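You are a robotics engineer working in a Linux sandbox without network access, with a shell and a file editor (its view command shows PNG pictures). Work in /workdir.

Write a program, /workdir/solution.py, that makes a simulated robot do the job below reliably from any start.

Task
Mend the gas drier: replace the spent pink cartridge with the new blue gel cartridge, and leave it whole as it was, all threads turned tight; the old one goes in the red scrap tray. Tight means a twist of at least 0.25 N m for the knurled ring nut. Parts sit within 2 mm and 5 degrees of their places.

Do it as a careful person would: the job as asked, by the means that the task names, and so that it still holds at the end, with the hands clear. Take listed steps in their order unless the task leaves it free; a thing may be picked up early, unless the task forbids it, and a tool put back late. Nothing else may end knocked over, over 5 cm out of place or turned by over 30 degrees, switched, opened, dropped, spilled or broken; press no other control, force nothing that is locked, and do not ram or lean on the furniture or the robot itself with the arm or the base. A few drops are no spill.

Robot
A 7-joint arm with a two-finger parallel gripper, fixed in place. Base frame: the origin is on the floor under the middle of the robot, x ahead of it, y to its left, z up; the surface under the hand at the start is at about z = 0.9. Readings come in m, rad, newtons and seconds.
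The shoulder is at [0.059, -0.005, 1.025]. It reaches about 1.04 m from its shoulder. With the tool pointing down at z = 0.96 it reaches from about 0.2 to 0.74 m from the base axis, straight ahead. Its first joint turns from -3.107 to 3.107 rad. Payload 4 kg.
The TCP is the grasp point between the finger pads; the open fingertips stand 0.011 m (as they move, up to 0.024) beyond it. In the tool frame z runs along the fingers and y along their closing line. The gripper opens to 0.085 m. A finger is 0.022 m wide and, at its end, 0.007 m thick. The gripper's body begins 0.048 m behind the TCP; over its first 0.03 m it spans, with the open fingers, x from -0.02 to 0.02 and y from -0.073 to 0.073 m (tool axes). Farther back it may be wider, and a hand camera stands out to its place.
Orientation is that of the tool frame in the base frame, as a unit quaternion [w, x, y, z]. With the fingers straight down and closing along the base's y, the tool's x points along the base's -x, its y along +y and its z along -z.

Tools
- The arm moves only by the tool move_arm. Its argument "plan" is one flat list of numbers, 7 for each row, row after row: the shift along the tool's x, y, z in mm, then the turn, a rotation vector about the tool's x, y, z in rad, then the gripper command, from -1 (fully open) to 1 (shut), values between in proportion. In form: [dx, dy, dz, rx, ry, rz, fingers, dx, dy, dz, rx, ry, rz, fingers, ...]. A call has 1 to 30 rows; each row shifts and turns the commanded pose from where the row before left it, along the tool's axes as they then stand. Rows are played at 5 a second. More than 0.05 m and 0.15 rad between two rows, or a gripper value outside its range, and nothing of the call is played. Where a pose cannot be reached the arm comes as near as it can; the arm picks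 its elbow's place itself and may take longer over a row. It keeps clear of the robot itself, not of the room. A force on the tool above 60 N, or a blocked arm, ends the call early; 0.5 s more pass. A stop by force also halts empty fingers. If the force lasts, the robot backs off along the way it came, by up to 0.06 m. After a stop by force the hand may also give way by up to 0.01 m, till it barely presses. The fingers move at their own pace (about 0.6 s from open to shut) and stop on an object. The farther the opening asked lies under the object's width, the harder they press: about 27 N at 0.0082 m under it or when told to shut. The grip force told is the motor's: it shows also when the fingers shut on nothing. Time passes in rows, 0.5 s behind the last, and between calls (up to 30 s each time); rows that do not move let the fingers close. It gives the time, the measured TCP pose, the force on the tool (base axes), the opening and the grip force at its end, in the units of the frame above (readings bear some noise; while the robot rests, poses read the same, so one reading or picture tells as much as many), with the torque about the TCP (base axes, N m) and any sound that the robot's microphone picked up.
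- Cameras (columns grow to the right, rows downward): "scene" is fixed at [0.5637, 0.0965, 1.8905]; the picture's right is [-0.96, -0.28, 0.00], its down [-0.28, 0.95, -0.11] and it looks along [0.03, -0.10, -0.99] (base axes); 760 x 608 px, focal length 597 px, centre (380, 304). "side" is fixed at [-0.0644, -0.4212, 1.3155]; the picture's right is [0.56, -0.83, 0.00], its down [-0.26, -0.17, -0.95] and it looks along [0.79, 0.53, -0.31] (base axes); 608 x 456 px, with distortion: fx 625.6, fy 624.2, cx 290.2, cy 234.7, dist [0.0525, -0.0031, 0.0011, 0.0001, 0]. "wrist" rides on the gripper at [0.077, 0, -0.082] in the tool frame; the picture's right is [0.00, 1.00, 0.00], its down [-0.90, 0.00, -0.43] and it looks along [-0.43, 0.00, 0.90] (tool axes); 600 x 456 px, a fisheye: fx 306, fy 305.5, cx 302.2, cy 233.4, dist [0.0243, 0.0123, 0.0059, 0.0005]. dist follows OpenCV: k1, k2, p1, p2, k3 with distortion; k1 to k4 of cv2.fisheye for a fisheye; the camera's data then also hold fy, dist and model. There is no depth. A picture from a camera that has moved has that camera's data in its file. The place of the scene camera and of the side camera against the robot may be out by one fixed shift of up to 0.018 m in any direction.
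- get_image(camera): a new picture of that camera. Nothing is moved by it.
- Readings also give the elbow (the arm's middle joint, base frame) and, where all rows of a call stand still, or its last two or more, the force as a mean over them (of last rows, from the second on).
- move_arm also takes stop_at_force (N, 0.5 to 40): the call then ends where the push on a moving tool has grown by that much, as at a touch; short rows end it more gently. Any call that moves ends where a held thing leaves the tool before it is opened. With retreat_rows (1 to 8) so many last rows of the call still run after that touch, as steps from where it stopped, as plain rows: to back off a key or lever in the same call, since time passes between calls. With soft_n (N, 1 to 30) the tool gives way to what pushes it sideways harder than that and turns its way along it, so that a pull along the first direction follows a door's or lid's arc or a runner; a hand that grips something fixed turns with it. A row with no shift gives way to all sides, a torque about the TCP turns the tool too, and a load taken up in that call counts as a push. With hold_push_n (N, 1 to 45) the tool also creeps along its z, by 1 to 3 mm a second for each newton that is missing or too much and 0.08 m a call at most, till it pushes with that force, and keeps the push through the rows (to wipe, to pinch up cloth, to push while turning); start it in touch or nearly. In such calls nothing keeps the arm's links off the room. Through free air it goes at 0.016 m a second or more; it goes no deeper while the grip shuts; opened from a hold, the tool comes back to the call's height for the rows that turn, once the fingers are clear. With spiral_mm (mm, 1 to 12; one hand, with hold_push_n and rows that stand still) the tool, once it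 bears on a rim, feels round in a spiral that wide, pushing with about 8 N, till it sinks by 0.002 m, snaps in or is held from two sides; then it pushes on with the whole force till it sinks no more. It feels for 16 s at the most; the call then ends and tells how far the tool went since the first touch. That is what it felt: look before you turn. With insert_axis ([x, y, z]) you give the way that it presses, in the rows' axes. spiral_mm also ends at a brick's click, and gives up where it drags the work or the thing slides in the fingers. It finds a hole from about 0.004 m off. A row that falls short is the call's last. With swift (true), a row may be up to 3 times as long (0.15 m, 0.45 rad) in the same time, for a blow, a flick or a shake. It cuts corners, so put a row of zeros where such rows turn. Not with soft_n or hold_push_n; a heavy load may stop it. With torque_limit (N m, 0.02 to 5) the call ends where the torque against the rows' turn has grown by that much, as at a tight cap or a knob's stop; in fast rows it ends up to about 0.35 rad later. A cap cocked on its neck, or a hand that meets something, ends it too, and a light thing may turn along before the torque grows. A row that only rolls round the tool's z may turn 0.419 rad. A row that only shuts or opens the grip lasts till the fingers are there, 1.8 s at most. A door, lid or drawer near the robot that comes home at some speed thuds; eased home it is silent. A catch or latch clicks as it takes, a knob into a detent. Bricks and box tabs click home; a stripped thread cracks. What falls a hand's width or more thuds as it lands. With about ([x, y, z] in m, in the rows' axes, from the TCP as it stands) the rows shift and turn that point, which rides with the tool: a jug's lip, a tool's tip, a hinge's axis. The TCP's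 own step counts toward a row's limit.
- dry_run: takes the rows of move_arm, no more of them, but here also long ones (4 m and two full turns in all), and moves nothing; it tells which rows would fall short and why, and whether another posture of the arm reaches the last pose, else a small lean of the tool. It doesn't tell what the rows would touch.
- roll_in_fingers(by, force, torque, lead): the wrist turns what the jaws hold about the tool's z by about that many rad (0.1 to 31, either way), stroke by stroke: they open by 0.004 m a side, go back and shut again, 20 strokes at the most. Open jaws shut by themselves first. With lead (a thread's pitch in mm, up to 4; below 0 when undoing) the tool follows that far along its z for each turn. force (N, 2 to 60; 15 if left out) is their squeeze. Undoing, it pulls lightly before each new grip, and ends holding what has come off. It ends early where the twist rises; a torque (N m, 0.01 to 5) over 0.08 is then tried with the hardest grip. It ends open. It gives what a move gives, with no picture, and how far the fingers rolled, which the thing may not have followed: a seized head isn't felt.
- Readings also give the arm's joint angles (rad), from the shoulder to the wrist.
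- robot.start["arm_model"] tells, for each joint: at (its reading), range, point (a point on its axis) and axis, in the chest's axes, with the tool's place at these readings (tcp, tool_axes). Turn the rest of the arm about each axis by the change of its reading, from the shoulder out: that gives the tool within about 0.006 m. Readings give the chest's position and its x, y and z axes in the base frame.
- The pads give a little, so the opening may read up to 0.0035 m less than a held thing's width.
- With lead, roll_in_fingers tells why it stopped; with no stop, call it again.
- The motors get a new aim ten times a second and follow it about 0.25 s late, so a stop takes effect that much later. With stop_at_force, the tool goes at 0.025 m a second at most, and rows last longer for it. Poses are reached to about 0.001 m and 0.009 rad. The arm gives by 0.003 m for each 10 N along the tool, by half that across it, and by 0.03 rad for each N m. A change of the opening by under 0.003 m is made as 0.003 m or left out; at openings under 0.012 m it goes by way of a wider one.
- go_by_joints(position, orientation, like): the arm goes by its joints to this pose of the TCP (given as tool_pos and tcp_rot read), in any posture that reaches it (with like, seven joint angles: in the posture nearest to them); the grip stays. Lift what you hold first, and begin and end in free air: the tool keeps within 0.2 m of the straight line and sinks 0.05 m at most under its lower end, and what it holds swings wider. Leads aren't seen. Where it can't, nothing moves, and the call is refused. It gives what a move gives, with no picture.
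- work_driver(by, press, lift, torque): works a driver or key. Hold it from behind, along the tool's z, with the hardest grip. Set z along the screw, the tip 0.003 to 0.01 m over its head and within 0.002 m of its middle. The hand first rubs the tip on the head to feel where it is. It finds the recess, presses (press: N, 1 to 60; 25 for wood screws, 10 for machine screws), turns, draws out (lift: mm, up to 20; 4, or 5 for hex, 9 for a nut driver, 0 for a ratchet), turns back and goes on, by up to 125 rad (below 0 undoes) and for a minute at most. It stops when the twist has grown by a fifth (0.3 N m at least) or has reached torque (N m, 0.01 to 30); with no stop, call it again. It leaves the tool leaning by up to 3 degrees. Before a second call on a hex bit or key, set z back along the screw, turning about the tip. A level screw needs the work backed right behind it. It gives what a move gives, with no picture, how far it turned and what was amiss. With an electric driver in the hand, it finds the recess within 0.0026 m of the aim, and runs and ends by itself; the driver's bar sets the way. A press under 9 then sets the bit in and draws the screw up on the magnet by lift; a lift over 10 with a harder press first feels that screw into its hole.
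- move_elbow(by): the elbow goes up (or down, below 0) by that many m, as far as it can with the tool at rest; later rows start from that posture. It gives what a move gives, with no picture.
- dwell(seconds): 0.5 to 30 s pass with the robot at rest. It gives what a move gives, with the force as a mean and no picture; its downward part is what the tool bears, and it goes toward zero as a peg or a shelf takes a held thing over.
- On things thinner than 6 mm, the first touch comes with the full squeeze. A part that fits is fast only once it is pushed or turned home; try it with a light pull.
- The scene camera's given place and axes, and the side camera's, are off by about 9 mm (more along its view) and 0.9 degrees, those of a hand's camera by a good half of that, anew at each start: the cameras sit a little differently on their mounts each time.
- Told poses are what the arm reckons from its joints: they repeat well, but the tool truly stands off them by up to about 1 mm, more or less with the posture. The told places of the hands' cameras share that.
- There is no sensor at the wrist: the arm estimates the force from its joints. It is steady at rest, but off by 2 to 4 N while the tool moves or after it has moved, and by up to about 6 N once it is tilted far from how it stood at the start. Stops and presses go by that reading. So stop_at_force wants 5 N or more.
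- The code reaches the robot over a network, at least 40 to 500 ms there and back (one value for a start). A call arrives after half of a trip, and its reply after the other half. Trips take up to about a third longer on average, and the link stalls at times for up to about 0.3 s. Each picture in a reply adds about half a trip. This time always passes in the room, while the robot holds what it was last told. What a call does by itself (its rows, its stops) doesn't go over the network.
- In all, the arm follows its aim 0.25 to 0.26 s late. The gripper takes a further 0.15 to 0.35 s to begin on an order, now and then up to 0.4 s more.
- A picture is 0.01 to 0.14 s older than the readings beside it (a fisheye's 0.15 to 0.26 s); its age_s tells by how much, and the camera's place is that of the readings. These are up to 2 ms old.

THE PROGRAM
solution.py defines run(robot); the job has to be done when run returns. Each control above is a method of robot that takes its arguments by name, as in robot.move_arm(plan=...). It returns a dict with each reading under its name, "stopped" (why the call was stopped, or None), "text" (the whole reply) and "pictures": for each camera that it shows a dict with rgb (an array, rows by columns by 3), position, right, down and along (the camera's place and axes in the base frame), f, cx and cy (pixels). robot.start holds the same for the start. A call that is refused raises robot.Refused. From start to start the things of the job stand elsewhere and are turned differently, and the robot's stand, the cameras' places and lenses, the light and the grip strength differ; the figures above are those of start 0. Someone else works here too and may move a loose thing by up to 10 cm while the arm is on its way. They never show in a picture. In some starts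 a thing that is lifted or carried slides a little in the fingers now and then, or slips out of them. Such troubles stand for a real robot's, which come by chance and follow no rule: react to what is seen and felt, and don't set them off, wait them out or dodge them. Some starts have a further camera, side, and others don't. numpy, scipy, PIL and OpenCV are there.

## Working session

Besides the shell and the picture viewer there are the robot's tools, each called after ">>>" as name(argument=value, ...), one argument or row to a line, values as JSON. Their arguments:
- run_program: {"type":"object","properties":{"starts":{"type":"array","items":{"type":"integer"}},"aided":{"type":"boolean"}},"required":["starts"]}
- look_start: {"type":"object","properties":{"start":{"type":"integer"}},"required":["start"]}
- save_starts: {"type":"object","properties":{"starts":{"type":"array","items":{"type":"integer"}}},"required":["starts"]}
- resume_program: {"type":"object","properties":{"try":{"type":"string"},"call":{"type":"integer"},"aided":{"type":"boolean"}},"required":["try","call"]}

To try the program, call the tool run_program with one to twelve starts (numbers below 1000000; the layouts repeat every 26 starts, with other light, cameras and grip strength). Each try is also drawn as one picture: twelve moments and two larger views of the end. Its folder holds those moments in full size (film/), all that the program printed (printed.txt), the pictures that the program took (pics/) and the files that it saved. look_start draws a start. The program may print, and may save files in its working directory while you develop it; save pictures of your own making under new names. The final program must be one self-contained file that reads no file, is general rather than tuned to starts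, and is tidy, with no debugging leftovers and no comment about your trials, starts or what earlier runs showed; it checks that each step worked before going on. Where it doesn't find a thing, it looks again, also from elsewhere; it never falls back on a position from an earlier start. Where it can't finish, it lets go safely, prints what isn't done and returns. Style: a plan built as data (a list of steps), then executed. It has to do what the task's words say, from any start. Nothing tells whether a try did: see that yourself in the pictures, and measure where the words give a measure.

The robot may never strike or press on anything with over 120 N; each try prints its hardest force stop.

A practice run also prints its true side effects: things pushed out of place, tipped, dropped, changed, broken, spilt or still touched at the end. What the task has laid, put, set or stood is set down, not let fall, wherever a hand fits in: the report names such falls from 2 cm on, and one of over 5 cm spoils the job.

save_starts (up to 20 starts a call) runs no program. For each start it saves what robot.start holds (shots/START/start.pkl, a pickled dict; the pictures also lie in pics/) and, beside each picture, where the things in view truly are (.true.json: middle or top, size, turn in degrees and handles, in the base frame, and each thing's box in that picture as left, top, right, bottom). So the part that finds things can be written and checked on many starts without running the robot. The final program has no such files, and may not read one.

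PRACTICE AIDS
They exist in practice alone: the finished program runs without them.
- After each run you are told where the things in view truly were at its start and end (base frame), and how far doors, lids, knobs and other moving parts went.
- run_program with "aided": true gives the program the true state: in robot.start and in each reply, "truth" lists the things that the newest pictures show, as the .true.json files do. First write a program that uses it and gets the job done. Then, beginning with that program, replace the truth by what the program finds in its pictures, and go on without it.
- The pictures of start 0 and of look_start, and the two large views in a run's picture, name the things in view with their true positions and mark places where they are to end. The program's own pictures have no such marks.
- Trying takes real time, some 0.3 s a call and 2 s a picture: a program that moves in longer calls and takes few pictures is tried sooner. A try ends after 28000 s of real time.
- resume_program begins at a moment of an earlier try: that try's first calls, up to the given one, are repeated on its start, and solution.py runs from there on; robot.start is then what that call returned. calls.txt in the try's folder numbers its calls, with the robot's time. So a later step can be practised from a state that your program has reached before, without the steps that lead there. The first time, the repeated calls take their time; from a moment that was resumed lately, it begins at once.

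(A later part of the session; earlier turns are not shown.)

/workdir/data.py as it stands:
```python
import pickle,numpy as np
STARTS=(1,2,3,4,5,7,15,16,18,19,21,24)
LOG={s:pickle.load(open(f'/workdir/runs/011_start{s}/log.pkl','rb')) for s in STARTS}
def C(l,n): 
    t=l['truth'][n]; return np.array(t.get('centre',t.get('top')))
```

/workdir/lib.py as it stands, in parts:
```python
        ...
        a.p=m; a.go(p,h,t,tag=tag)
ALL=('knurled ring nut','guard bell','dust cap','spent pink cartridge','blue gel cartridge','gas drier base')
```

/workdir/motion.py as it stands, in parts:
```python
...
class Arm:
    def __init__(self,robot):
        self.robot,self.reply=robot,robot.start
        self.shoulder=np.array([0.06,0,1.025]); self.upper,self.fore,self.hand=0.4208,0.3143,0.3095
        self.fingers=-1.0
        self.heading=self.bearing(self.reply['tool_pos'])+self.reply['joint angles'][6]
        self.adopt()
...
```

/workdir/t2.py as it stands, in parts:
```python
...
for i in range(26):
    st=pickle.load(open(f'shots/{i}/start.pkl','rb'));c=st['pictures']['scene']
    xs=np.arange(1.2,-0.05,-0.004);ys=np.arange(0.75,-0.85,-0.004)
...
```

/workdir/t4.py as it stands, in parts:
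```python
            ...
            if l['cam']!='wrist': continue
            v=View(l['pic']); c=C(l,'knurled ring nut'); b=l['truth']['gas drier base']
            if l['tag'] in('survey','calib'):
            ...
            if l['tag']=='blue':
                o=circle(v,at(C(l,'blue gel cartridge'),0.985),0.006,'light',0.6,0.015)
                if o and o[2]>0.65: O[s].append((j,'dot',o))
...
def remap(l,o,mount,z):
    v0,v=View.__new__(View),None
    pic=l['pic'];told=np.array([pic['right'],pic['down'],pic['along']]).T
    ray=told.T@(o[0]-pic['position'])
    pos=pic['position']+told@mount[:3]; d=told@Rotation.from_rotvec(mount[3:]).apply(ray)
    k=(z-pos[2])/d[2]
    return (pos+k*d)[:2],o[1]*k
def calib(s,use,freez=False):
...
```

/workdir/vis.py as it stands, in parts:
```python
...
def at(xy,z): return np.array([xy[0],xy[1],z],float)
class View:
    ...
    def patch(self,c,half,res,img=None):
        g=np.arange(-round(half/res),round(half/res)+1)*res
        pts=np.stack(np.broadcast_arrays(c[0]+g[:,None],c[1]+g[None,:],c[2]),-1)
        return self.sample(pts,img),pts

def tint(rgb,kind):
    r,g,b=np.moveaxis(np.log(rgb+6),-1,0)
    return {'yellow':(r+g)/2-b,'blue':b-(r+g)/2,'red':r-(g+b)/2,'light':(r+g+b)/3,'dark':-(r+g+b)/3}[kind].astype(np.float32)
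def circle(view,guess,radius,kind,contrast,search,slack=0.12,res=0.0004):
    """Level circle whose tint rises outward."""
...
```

View /workdir/v/a.png

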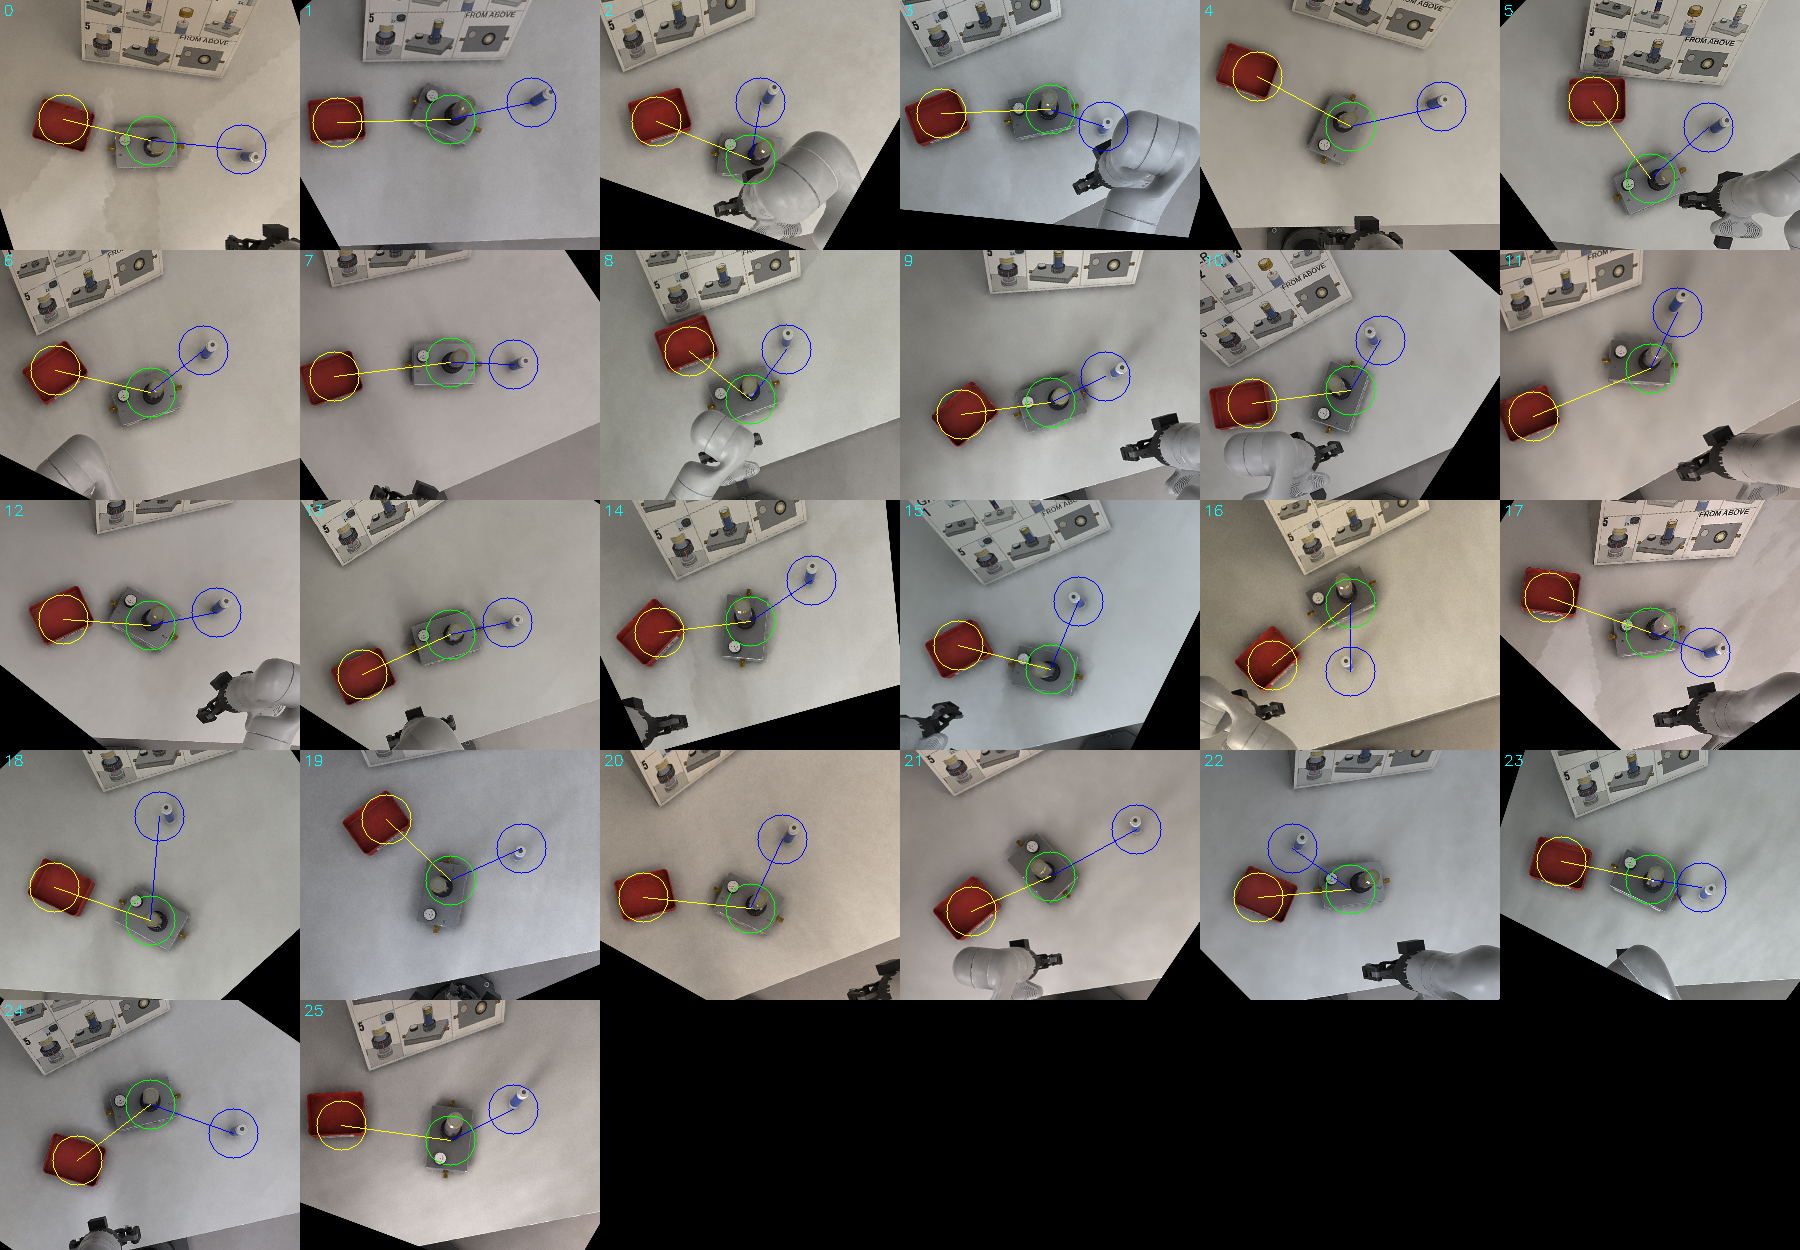

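```bash
cd /workdir; cat >> vis.py <<'E'

def blur(f,s): return cv2.GaussianBlur(f,(0,0),s)
def ringness(rgb,kind,radii,contrast,res):
    """For each radius: how much of a circle round each cell is an edge where the tint rises outward."""
    g=np.stack(np.gradient(blur(tint(rgb,kind),max(0.0008/res,0.8))),-1)*0.002/res
    g/=np.linalg.norm(g,axis=-1,keepdims=True)+contrast/2
    n=int(max(radii)/res)+4
    u=np.moveaxis(np.mgrid[-n:n+1,-n:n+1],0,-1)*res; d=np.linalg.norm(u,axis=-1)+1e-9
    out=[]
    for r in radii:
        ring=np.exp(-0.5*((d-r)/max(0.0005,0.7*res))**2); ring/=ring.sum()
        out.append(sum(cv2.filter2D(g[...,i],-1,(ring*u[...,i]/d).astype(np.float32)) for i in (0,1)))
    return np.array(out)
def peaks(score,pts,n=3,apart=20):
    score=score.copy();out=[]
    for _ in range(n):
        i=np.unravel_index(score.argmax(),score.shape); out.append((float(score[i]),pts[i])); cv2.circle(score,(int(i[1]),int(i[0])),apart,-9,-1)
    return out
def bare(view,c,half=0.42,res=0.002):
    rgb,pts=view.patch(at(c,0.9),half,res)
    f=blur(tint(rgb,'light'),1.2)
    edge=np.hypot(*np.gradient(f))>0.016
    open_=(cv2.distanceTransform((~edge&(rgb.max(-1)>8)).astype(np.uint8),cv2.DIST_L2,5)>0.008/res).astype(np.uint8)
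    n,lab=cv2.connectedComponents(open_,connectivity=4)
    near=np.linalg.norm(pts[...,:2]-c[:2],axis=-1)<0.22
    k=np.bincount(lab[near&(lab>0)],minlength=2).argmax()
    return lab==k,rgb,pts,edge
E
cat > t5.py <<'E'
from vis import *
from data import *
import time
ims=[]
for s in STARTS:
    l=LOG[s][0]; v=View(l['pic']); c=C(l,'knurled ring nut'); b=C(l,'blue gel cartridge')
    t=time.time()
    rgb,pts=v.patch(at(v.pos,1.029),0.35,0.001)
    r=ringness(rgb,'yellow',[0.012,0.018],0.15,0.001); sc=(r[0]-r[1])/2
    P=peaks(sc,pts); print(s,'cap',[(round(a,2),int(np.linalg.norm((p-c)[:2])*1e3)) for a,p in P],round(time.time()-t,2),end=' ')
    m,rgb,pts,edge=bare(v,c)
    # blue
    blue=[tint(v.patch(at(c,z),0.42,0.002)[0],'blue') for z in (0.915,0.93,0.945,0.96)]
    blue=np.mean([blur(x,2) for x in blue],0); blue-=np.median(blue[m])
    k=np.zeros((61,61),np.float32); cv2.circle(k,(30,30),24,1,8); k/=k.sum()
    around=cv2.filter2D(m.astype(np.float32),-1,k)
    P=peaks(blue,pts); print('blue',[(round(a,2),int(np.linalg.norm((p-b)[:2])*1e3),round(float(around[np.all(pts==p,-1)][0]),2)) for a,p in P])
    im=np.clip(rgb*150/np.median(rgb[m]),0,255); im[m]=im[m]*[0.7,1,0.7]; im[edge]=im[edge]*0.5+[120,0,0]
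    ims.append(im[::-1,::-1].astype(np.uint8))
cv2.imwrite('v/a.png',np.vstack([np.hstack(ims[i:i+4]) for i in range(0,12,4)])[:,:,::-1])
E
python3 t5.py
```

```text
1 cap [(0.65, 7), (0.2, 190), (0.19, 307)] 0.12 blue [(0.59, 6, 0.72), (0.28, 370, 0.0), (0.06, 644, -0.0)]
2 cap [(0.73, 5), (0.22, 136), (0.21, 253)] 0.11 blue [(0.36, 6, 0.76), (0.09, 598, -0.0), (0.09, 610, -0.0)]
3 cap [(0.62, 3), (0.23, 142), (0.19, 293)] 0.11 blue [(0.36, 10, 0.61), (0.26, 487, 0.0), (0.08, 183, 0.0)]
4 cap [(0.67, 6), (0.23, 207), (0.22, 289)] 0.1 blue [(0.58, 13, 0.68), (0.11, 254, 0.38), (0.11, 237, 0.35)]
5 cap [(0.64, 2), (0.23, 235), (0.21, 184)] 0.1 blue [(0.34, 14, 0.7), (0.3, 283, 0.0), (0.06, 292, 0.0)]
7 cap [(0.67, 3), (0.26, 147), (0.21, 294)] 0.1 blue [(0.39, 15, 0.69), (0.25, 501, -0.0), (0.05, 455, -0.0)]
15 cap [(0.71, 4), (0.25, 179), (0.22, 248)] 0.1 blue [(0.44, 7, 0.7), (0.29, 253, 0.0), (0.08, 440, 0.35)]
16 cap [(0.61, 2), (0.2, 212), (0.2, 206)] 0.1 blue [(0.29, 440, 0.0), (0.15, 479, -0.0), (0.14, 413, 0.63)]
18 cap [(0.72, 3), (0.25, 236), (0.23, 274)] 0.1 blue [(0.57, 25, 0.7), (0.07, 737, -0.0), (0.07, 733, -0.0)]
19 cap [(0.69, 4), (0.22, 172), (0.19, 154)] 0.09 blue [(0.64, 11, 0.74), (0.06, 542, -0.0), (0.06, 562, -0.0)]
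21 cap [(0.67, 1), (0.22, 212), (0.17, 247)] 0.1 blue [(0.69, 7, 0.77), (0.17, 472, 0.0), (0.14, 33, 0.5)]
24 cap [(0.53, 2), (0.25, 214), (0.21, 275)] 0.1 blue [(0.47, 13, 0.74), (0.26, 522, -0.0), (0.07, 494, 0.51)]
```

View /workdir/v/a.png

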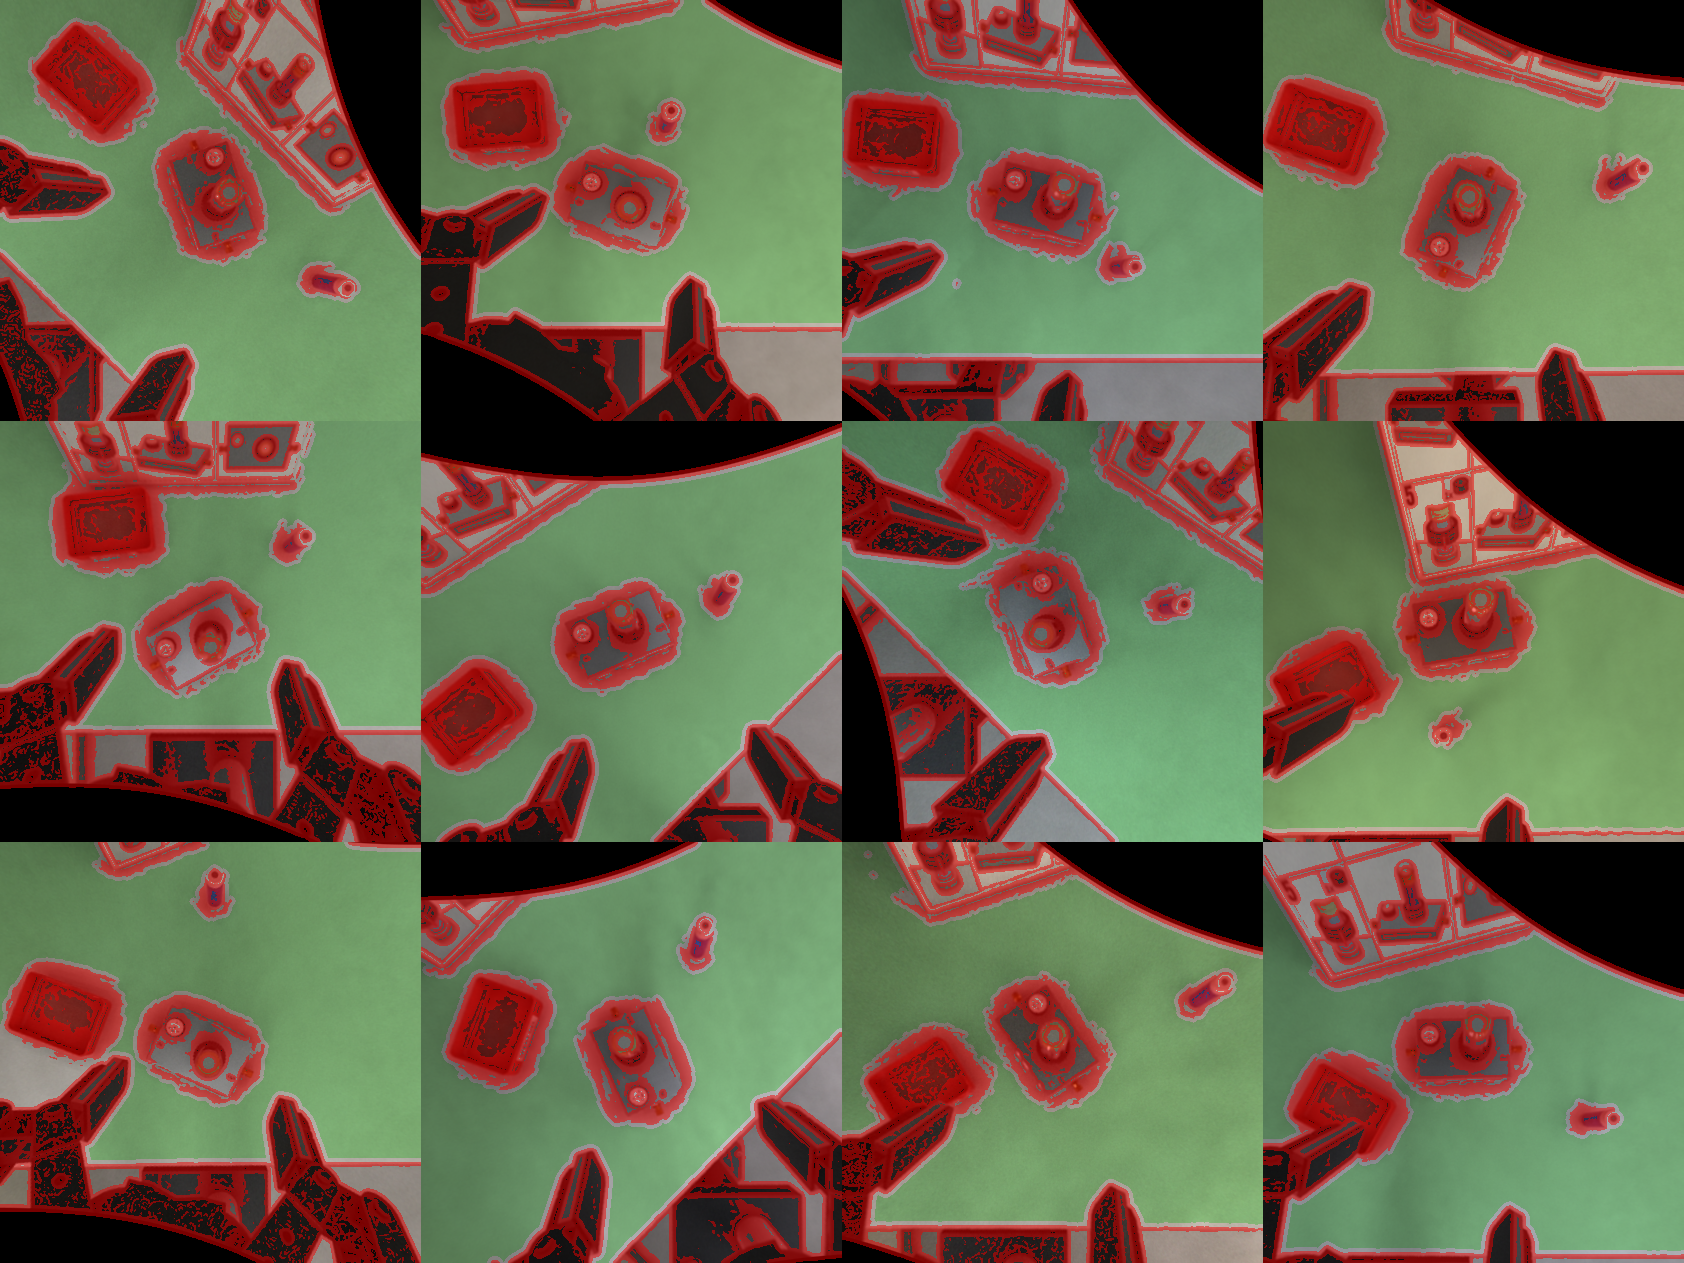

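```bash
cd /workdir; cat > t6.py <<'E'
from vis import *
from data import *
import json
for s in STARTS:
    l=LOG[s][0]; v=View(l['pic']); c=C(l,'knurled ring nut'); b=C(l,'blue gel cartridge')
    m,_,_,_=bare(v,c)
    k=np.zeros((61,61),np.float32); cv2.circle(k,(30,30),24,1,8); k/=k.sum()
    around=cv2.resize(cv2.filter2D(m.astype(np.float32),-1,k),(841,841))
    rgb,pts=v.patch(at(c,0.985),0.42,0.001)
    sc=ringness(rgb,'light',[0.0058],0.4,0.001)[0]*(around>0.4)
    print(s,'dot',[(round(a,2),int(np.linalg.norm((p-b)[:2])*1e3)) for a,p in peaks(sc,pts)],end=' ')
    rgb,pts=v.patch(at(c,0.946),0.42,0.001)
    sc=ringness(rgb,'dark',[0.016],0.8,0.001)[0]
    print('dial',[(round(a,2),int(np.linalg.norm((p-c)[:2])*1e3)) for a,p in peaks(sc,pts)])
def load(f):
    d=json.load(open(f+'.json')); d['rgb']=cv2.imread(f+'.png')[:,:,::-1].copy(); return d
ims=[]
for f,c,z in (('008_start0/pics/227',(0.588,-0.016),0.95),('008_start0/pics/225',(0.588,-0.016),0.95),('008_start0/pics/215',(0.588,-0.016),0.95),('009_start0/pics/266',None,0.924),('009_start0/pics/268',None,0.924),('007_start0/pics/184',None,0.924)):
    v=View(load(f'runs/{f}_wrist'))
    if c is None:
        rgb,pts=v.patch(at(v.pos,z),0.1,0.001); c=peaks(ringness(rgb,'light',[0.028],0.8,0.001)[0],pts)[0]; print(c); c=c[1]
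    ims.append(v.patch(at(c,z),0.04,0.0002)[0]*1.5)
cv2.imwrite('v/a.png',np.clip(np.vstack([np.hstack(ims[:3]),np.hstack(ims[3:])]),0,255).astype(np.uint8)[:,:,::-1])
E
python3 t6.py
```

```text
1 dot [(0.63, 9), (0.46, 483), (0.46, 410)] dial [(0.58, 87), (0.3, 445), (0.23, 321)]
2 dot [(0.71, 5), (0.57, 362), (0.51, 328)] dial [(0.57, 87), (0.33, 422), (0.27, 332)]
3 dot [(0.59, 1), (0.47, 375), (0.45, 321)] dial [(0.53, 82), (0.3, 496), (0.24, 456)]
4 dot [(0.62, 5), (0.47, 560), (0.44, 362)] dial [(0.52, 95), (0.33, 503), (0.3, 432)]
5 dot [(0.58, 2), (0.51, 418), (0.5, 410)] dial [(0.39, 82), (0.31, 427), (0.29, 462)]
7 dot [(0.58, 5), (0.46, 408), (0.46, 252)] dial [(0.55, 83), (0.29, 463), (0.28, 324)]
15 dot [(0.67, 6), (0.47, 590), (0.45, 165)] dial [(0.51, 90), (0.32, 423), (0.31, 422)]
16 dot [(0.69, 1), (0.52, 167), (0.47, 249)] dial [(0.58, 84), (0.27, 12), (0.26, 402)]
18 dot [(0.67, 15), (0.54, 498), (0.53, 507)] dial [(0.49, 80), (0.34, 399), (0.29, 462)]
19 dot [(0.58, 3), (0.46, 481), (0.44, 461)] dial [(0.49, 86), (0.31, 469), (0.27, 493)]
21 dot [(0.58, 3), (0.51, 481), (0.5, 416)] dial [(0.52, 83), (0.29, 352), (0.26, 367)]
24 dot [(0.62, 415), (0.58, 334), (0.57, 3)] dial [(0.55, 82), (0.28, 435), (0.28, 503)]
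(0.2512497901916504, array([ 0.4195, -0.053 ,  0.924 ]))
(0.2369217574596405, array([ 0.4196, -0.0519,  0.924 ]))
(0.2547582983970642, array([ 0.4175, -0.0567,  0.924 ]))
```

View /workdir/v/a.png

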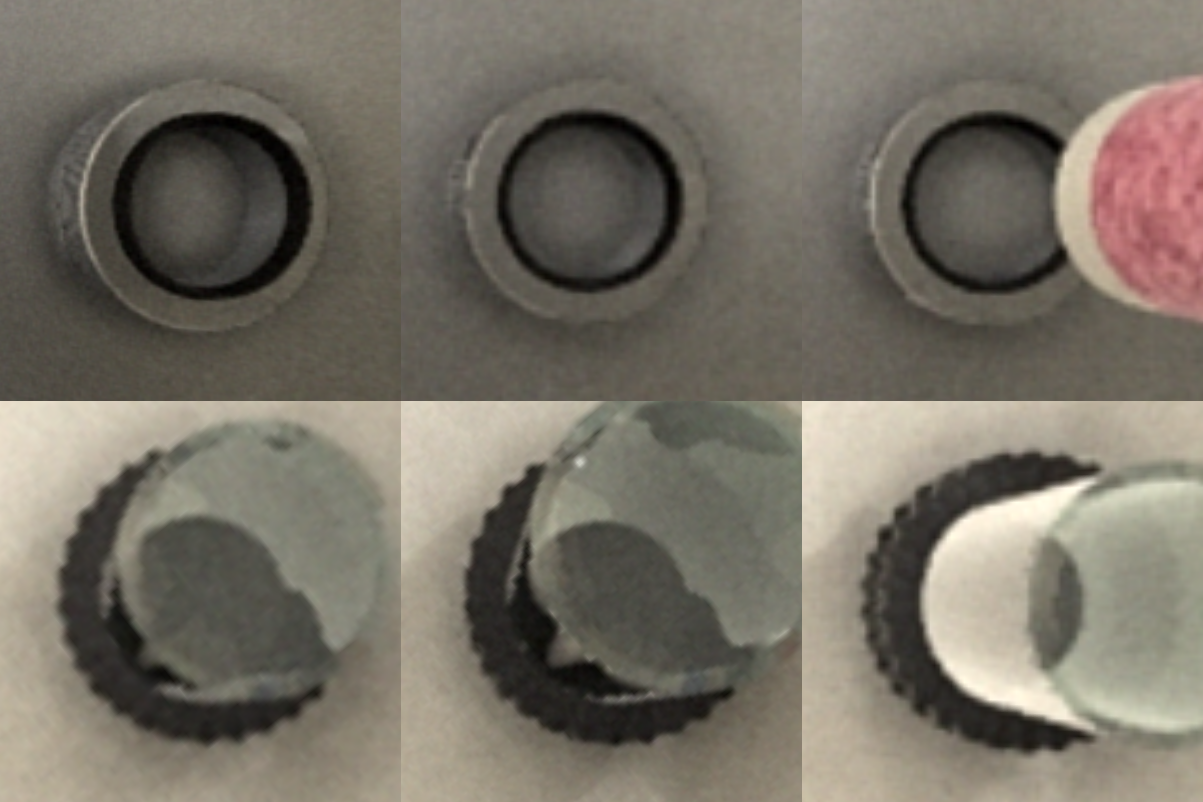

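```bash
cd /workdir; cat > t7.py <<'E'
from t4 import *
for s in STARTS:
    q,_=calib(s,(0,2,3,4,5,6)); out=[]
    for l in LOG[s]:
        if l['tag']!='held': continue
        v=View(l['pic'],q[:6]); p,R=l['tool']; top=C(l,'blue gel cartridge')+[0,0,0.0425]
        o=circle(v,p+[0,0,0.016],0.0058,'light',0.4,0.012,slack=0.3)
        if not o: out.append('none'); continue
        pt=v.pos+(o[0]-v.pos)*0.0059/o[1]
        u=np.r_[R[:2,2]/np.linalg.norm(R[:2,2]),0]
        out.append('(u %.1f z %.1f | e %.1f %.1f q%.1f)'%((pt-p)@u*1e3,(pt-p)[2]*1e3,(pt-top)@u*1e3,(pt-top)[2]*1e3,o[2]))
    print(s,*out[:4])
E
python3 t7.py
```

```text
1 (u -0.2 z 15.5 | e -1.7 -0.4 q1.0) (u 0.3 z 15.0 | e -0.8 -0.9 q1.0) (u -0.0 z 14.9 | e -1.3 -0.9 q1.0) (u -0.7 z 14.9 | e -1.3 -0.5 q1.0)
2 (u -1.0 z 14.5 | e -0.5 -1.1 q1.0) (u -1.0 z 14.9 | e -0.5 -1.0 q1.0) (u -0.9 z 14.5 | e -0.2 -1.0 q1.0) (u -1.7 z 14.1 | e -0.6 -2.0 q1.0)
3 (u -1.0 z 13.6 | e -1.0 -2.1 q1.0) (u -0.7 z 14.0 | e -0.8 -1.5 q1.0) (u -1.1 z 14.1 | e -0.1 -1.8 q1.0) (u -0.2 z 13.8 | e -0.8 -1.8 q1.0)
4 (u -0.8 z 15.3 | e -0.7 -1.1 q1.0) (u -0.7 z 15.1 | e -0.6 -1.3 q1.0) (u -0.6 z 15.5 | e -0.4 -0.2 q1.0) (u 0.4 z 16.0 | e 0.0 -0.5 q1.0)
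5 (u -0.0 z 12.3 | e 0.2 -2.7 q1.0) (u 0.0 z 12.7 | e -0.4 -3.1 q1.0) (u -0.1 z 13.0 | e -0.3 -2.7 q1.0) (u -0.3 z 13.2 | e -0.3 -3.3 q1.0)
7 (u -1.9 z 13.6 | e -1.3 -2.1 q1.0) (u -1.6 z 13.8 | e -1.4 -1.6 q1.0) (u -1.6 z 13.1 | e -1.5 -2.2 q1.0) (u -1.9 z 13.0 | e -1.6 -2.0 q1.0)
15 (u 0.3 z 9.2 | e -0.1 -0.8 q1.0) (u 0.8 z 9.0 | e 0.4 -0.2 q1.0) (u 1.0 z 9.2 | e 0.5 -0.3 q1.0) (u -0.1 z 14.7 | e -1.0 -1.1 q1.0)
16 (u 0.0 z 16.9 | e 0.2 2.0 q0.3) (u -0.7 z 15.0 | e -0.1 -0.3 q0.8) (u -0.5 z 15.3 | e -0.7 -0.2 q0.8) (u -1.5 z 14.4 | e -0.8 -0.5 q0.3)
18 (u -0.5 z 15.2 | e -0.3 -1.5 q1.0) (u -0.1 z 15.3 | e -0.1 -1.1 q1.0) (u -0.4 z 14.5 | e 0.2 -1.1 q1.0) (u -0.7 z 15.1 | e 0.1 -1.0 q1.0)
19 (u -1.8 z 13.1 | e -1.2 -3.0 q1.0) (u -1.4 z 13.3 | e -0.2 -2.7 q1.0) (u -1.4 z 13.9 | e -0.6 -2.0 q1.0) (u -1.0 z 12.7 | e -1.4 -3.2 q1.0)
21 (u -0.1 z -18.9 | e 0.3 -4.0 q1.0) (u 4.6 z -9.0 | e -13.8 5.1 q0.4) (u -12.4 z -14.8 | e -31.1 -1.6 q0.3)
24 (u -1.0 z 13.4 | e -1.7 -2.5 q1.0) (u -1.1 z 12.8 | e -1.5 -2.5 q1.0) (u -0.8 z 13.8 | e -1.2 -2.2 q1.0) (u -1.4 z 13.5 | e -1.0 -2.3 q1.0)
```

```bash
cd /workdir; python3 - <<'E'
from vis import *
from data import *
ims=[]
for s in (16,5):
    ims.append(np.hstack([l['pic']['rgb'][200:440,200:410] for l in LOG[s] if l['tag'] in('held','blue')][:9]))
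cv2.imwrite('v/a.png',np.vstack(ims)[:,:,::-1])
E
```

```text
(no output)
```

View /workdir/v/a.png

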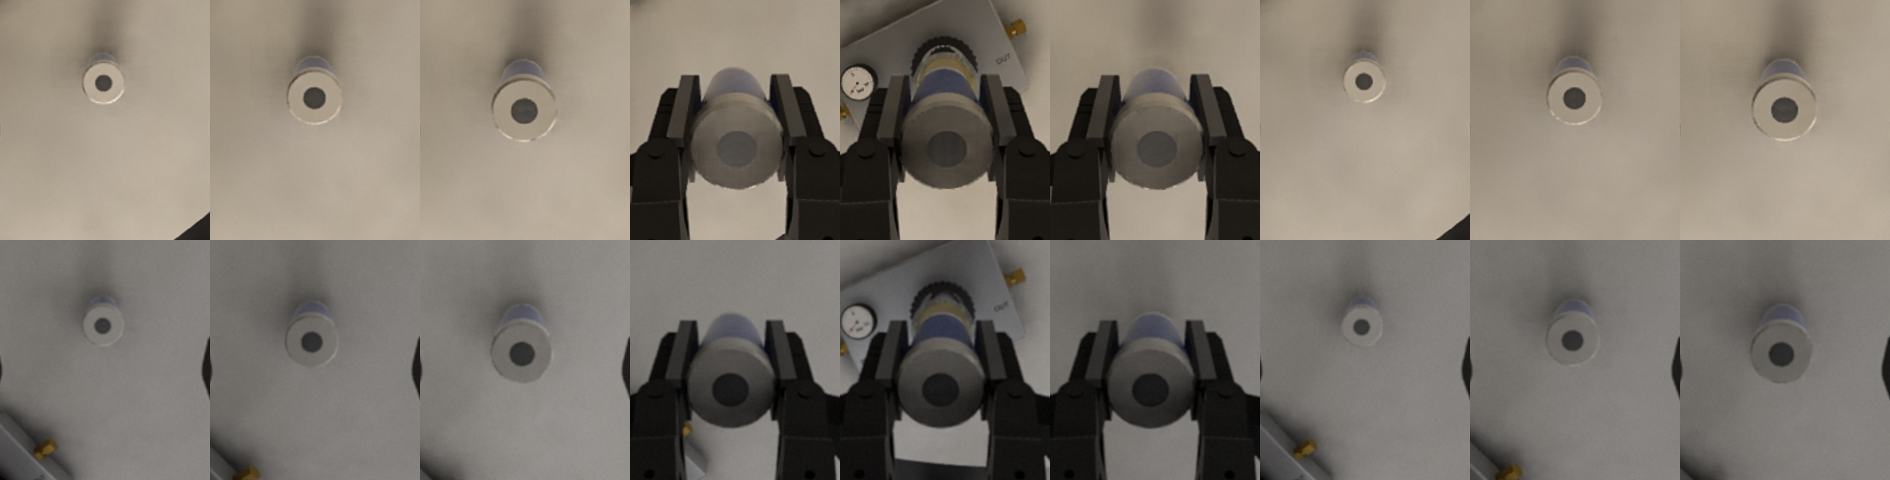

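```bash
cd /workdir; cat > job.py <<'E'
"""Mend the gas drier: swap its spent cartridge for the new one and close it tight again.

Everything is measured with the wrist camera, which is first calibrated on the drier. The ring nut
is turned from the side in short strokes, and it comes off and goes on together with the guard bell.
Lengths are in metres, angles in radians; heights of things are counted from the table.
"""
from collections import namedtuple
from dataclasses import dataclass

import cv2
import numpy as np
from scipy.optimize import least_squares
from scipy.spatial.transform import Rotation

rad = np.radians
UP = np.array([0.0, 0.0, 1.0])
TABLE = 0.9
TRAVEL = TABLE + 0.175      # the pads clear everything on the table at this height
LEAN = rad(25)              # the wrist camera looks straight down at this lean of the tool
TOUCH = 6.0                 # force that counts as a touch
TRIES = 5

# Tints, as weights of red, green and blue.
LIGHT, DARK = (0.4, 0.4, 0.2), (-0.4, -0.4, -0.2)
YELLOW, BLUE, RED = (0.5, 0.5, -1), (-0.5, -0.5, 1), (1, -0.5, -0.5)


@dataclass(frozen=True)
class Mark:
    """A level circle on a thing, seen as an edge at which a tint rises outward."""
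    tint: tuple
    radius: float
    contrast: float
    share: float = 0.6          # so much of it has to be seen
    rough: float = 0.0005       # how far its edge may stray from a circle
    thickness: float = 0.0      # set where the edge is the outline of a cylinder


DISC = Mark(YELLOW, 0.012, 0.15)                        # grey middle of the dust cap
DOT = Mark(LIGHT, 0.006, 0.15)                          # port on top of a cartridge
DIAL = Mark(DARK, 0.016, 0.8)                           # face of the gauge
SEAL = Mark(LIGHT, 0.018, 0.5)                          # O-ring of the empty socket
KNURL = Mark(LIGHT, 0.029, 0.5, 0.22, 0.0012, 0.024)    # outline of the ring nut


@dataclass(frozen=True)
class Part:
    """A round part that stands upright. Its heights are counted from its foot."""
    name: str
    tint: tuple
    width: float
    height: float
    grip: float                 # where the middle of the pads takes it
    mark: Mark
    mark_height: float
    seat: float                 # height of its foot in the drier
    leeway: float               # how well the height of its foot is known in the hand
    slide: float                # how far it may slide in the fingers and still be held well
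    sag: float = 0.0            # how far its loose nut drops when it is lifted


OLD = Part("spent cartridge", RED, 0.030, 0.085, 0.059, DOT, 0.085, 0.036, 0.005, 0.012)
NEW = Part("new cartridge", BLUE, 0.030, 0.085, 0.059, DOT, 0.085, 0.036, 0.005, 0.012)
CAP = Part("dust cap", YELLOW, 0.035, 0.018, 0.025, DISC, 0.018, 0.111, 0.004, 0.003)
BELL = Part("bell with nut", DARK, 0.042, 0.090, 0.064, KNURL, 0.024, 0.048, 0.012, 0.012, 0.012)

SOCKET_HEIGHT, DIAL_HEIGHT, DIAL_SPAN = 0.050, 0.046, 0.083
TRAY_FLOOR, TRAY_RIM = 0.004, 0.034
NUT_WIDTH, NUT_GRIP, NUT_LEAN = 0.058, 0.054, rad(52)
PITCH, THREAD_TURNS, STROKE = 0.002, 3.0, rad(60)
TIGHT = 0.5                 # twist at which a stroke stops: twice what is asked, as the reading is coarse

Circle = namedtuple("Circle", "centre radius")


class Setback(Exception):
    """An attempt went wrong and may be repeated."""


class Unfinished(Exception):
    """A step cannot be done."""


def at(xy, z):
    return np.array([xy[0], xy[1], z], float)


def apart(a, b):
    """Distance between places, seen from above."""
    return np.linalg.norm(np.asarray(a)[..., :2] - np.asarray(b)[..., :2], axis=-1)


def way(angle):
    return np.array([np.cos(angle), np.sin(angle), 0.0])


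def attitude(heading, lean):
    """Tool axes with the camera towards heading and the fingers leaning that way from straight down."""
    return Rotation.from_euler("ZYX", [heading, -lean, np.pi]).as_matrix()


# ---------------------------------------------------------------------------------------- seeing

def tint(rgb, weights):
    return (np.log(rgb + 6) @ weights).astype(np.float32)


def blur(image, cells):
    return cv2.GaussianBlur(image, (0, 0), cells)


def clearance(mask, cell):
    """Distance from each cell to the nearest one outside the mask."""
    return cv2.distanceTransform(np.pad(mask, 1).astype(np.uint8), cv2.DIST_L2, 5)[1:-1, 1:-1] * cell


def grid(middle, half, cell):
    """Points of a level square."""
    n = round(half / cell)
    x, y = np.mgrid[-n:n + 1, -n:n + 1] * cell
    return middle + np.dstack([x, y, np.zeros_like(x)])


def ring(radius, width, cell):
    """A kernel that averages over a ring, and the outward direction at each of its cells."""
    offsets = grid(np.zeros(3), radius + 3 * width, cell)[..., :2]
    distance = np.linalg.norm(offsets, axis=-1)
    weight = np.exp(-0.5 * ((distance - radius) / width) ** 2)
    return weight / weight.sum(), offsets / (distance[..., None] + 1e-9)


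def peaks(score, points, least, count=4):
    """The best few places of a score map, 4 cm or more apart."""
    for _ in range(count):
        best = np.unravel_index(score.argmax(), score.shape)
        if score[best] < least:
            return
        yield points[best]
        score = np.where(apart(points, points[best]) < 0.04, -np.inf, score)


def camera_pose(picture, mount):
    """The told pose of the camera, corrected by a shift and a turn in its own axes."""
    axes = np.array([picture["right"], picture["down"], picture["along"]], float).T
    return picture["position"] + axes @ mount[:3], axes @ Rotation.from_rotvec(mount[3:]).as_matrix()


class View:
    """A wrist picture, read on level planes."""
    CELL = 0.002

    def __init__(self, picture, mount):
        self.picture, self.rgb = picture, np.asarray(picture["rgb"], np.float32)
        self.eye, self.axes = camera_pose(picture, mount)

    def colours(self, points):
        """The colour seen at each point; black outside the picture."""
        lens = self.picture
        x, y, z = np.moveaxis((points - self.eye) @ self.axes, -1, 0)
        off_axis = np.hypot(x, y) + 1e-12
        angle = np.arctan2(off_axis, z)
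        scale = angle * np.polyval([*lens["dist"][3::-1], 1], angle ** 2) / off_axis
        column, row = lens["f"] * scale * x + lens["cx"], lens["fy"] * scale * y + lens["cy"]
        return cv2.remap(self.rgb, column.astype(np.float32), row.astype(np.float32), cv2.INTER_LINEAR)

    def roundness(self, mark, points, cell, radii):
        """For each radius and point, how well a circle round that point follows the mark's edge."""
        shade = blur(tint(self.colours(points), mark.tint), max(1.6 * mark.rough / cell, 0.8))
        slope = np.stack(np.gradient(shade)) * 0.002 / cell
        slope /= np.linalg.norm(slope, axis=0) + mark.contrast / 2
        rings = [ring(radius, max(mark.rough, 0.7 * cell), cell) for radius in radii]
        return np.array([sum(cv2.filter2D(slope[i], -1, weight * outward[..., i]) for i in (0, 1))
                         for weight, outward in rings])

    def circle(self, mark, guess, search, scales=(0.92, 1.08)):
        """The mark as seen on the level of guess and within search of it, or None."""
        cell = 0.8 * mark.rough if search < 0.05 else 0.001
        radii = np.arange(scales[0] * mark.radius, scales[1] * mark.radius + mark.rough / 2, mark.rough)
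        points = grid(guess, search + radii[-1] + 0.003, cell)
        score = np.where(apart(points, guess) <= search, self.roundness(mark, points, cell, radii), -1)
        for centre in peaks(score.max(axis=0), points, 0.1, count=2):
            radius = radii[score[:, apart(points, centre) < cell / 2].argmax()]
            found = self.trace(mark, centre, radius)
            if found and scales[0] - 0.03 < found.radius / mark.radius < scales[1] + 0.03:
                return found
        return None

    def trace(self, mark, centre, radius):
        """Fit a circle to the mark's edge, found along spokes near the given circle."""
        spokes = np.array([way(a) for a in np.linspace(0, 2 * np.pi, 90, endpoint=False)])
        steps, each = np.arange(-25, 26) * mark.rough / 5, np.arange(len(spokes))
        for _ in range(3):
            drop = mark.thickness * (spokes @ (self.eye - centre) > radius)
            points = centre + spokes[:, None] * (radius + steps)[:, None] - drop[:, None, None] * UP
            rgb = cv2.GaussianBlur(self.colours(points), (0, 0), sigmaX=4, sigmaY=0.7)
            inner, outer = rgb[:, 5:-15], rgb[:, 15:-5]
            k = ((outer - inner) @ mark.tint).argmax(axis=1)
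            rise = (tint(outer, mark.tint) - tint(inner, mark.tint))[each, k]
            edge = points[each, k + 10][(rise > mark.contrast / 3) & (k > 0) & (k < inner.shape[1] - 1)]
            if len(edge) < mark.share * len(spokes):
                return None
            fit = least_squares(lambda q: apart(edge, q) - q[2], at(centre, radius),
                                loss="cauchy", f_scale=mark.rough / 2, x_scale=0.001)
            centre, radius = at(fit.x, centre[2]), fit.x[2]
        return Circle(centre, radius) if (abs(fit.fun) < mark.rough).sum() >= mark.share * len(spokes) else None

    def bare(self, points):
        """Which points of a grid on the table lie in the widest stretch without any edge."""
        rgb = self.colours(points)
        smooth = np.hypot(*np.gradient(blur(tint(rgb, LIGHT), 1.2))) < 0.02
        inside = clearance(smooth & (rgb.max(axis=-1) > 8), self.CELL) > 0.008
        _, labels = cv2.connectedComponents(inside.astype(np.uint8), connectivity=4)
        near = apart(points, points[len(points) // 2, len(points) // 2]) < 0.22
        return inside & (labels == np.bincount(labels[inside & near], minlength=1).argmax())

    def find_drier(self, mark, height):
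        """Where the drier's axis is: the mark that crowns it, with the gauge beside it."""
        points = grid(at(self.eye, TABLE + DIAL_HEIGHT), 0.4, 0.001)
        for dial in peaks(self.roundness(DIAL, points, 0.001, [DIAL.radius])[0], points, 0.25):
            around = grid(at(dial, TABLE + height), 0.12, 0.001)
            score = self.roundness(mark, around, 0.001, [mark.radius])[0]
            for guess in peaks(np.where(abs(apart(around, dial) - DIAL_SPAN) < 0.01, score, -1), around, 0.3, 2):
                if found := self.circle(mark, guess, 0.004):
                    return found.centre
        return None

    def find_standing(self, part):
        """Where the part stands on the table: its colour on an upright line with bare table around."""
        points = grid(at(self.eye, TABLE), 0.45, self.CELL)
        bare = self.bare(points)
        if not bare.any():
            return None
        levels = np.linspace(0.2, 0.7, 4) * part.mark_height
        colour = np.mean([tint(self.colours(points + z * UP), part.tint) for z in levels], axis=0)
        colour = blur(colour, part.width / 5 / self.CELL) - np.median(colour[bare])
        around = cv2.filter2D(bare.astype(np.float32), -1, ring(0.035 + part.width / 2, 0.006, self.CELL)[0])
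        for guess in peaks(np.where(around > 0.25, colour, 0), points, 0.15, 8):
            if found := self.circle(part.mark, guess + part.mark_height * UP, 0.03):
                return found.centre
        return None

    def find_tray(self):
        """The place deepest inside the red tray."""
        points = grid(at(self.eye, TABLE + TRAY_RIM), 0.45, self.CELL)
        rgb = self.colours(points)
        redness = blur(tint(rgb, RED), 1.5)
        depth = clearance(redness > np.median(redness[rgb.max(axis=-1) > 8]) + 0.6, self.CELL)
        return points[depth > 0.9 * depth.max()].mean(axis=0) if depth.max() > 0.04 else None


def calibrate(sightings):
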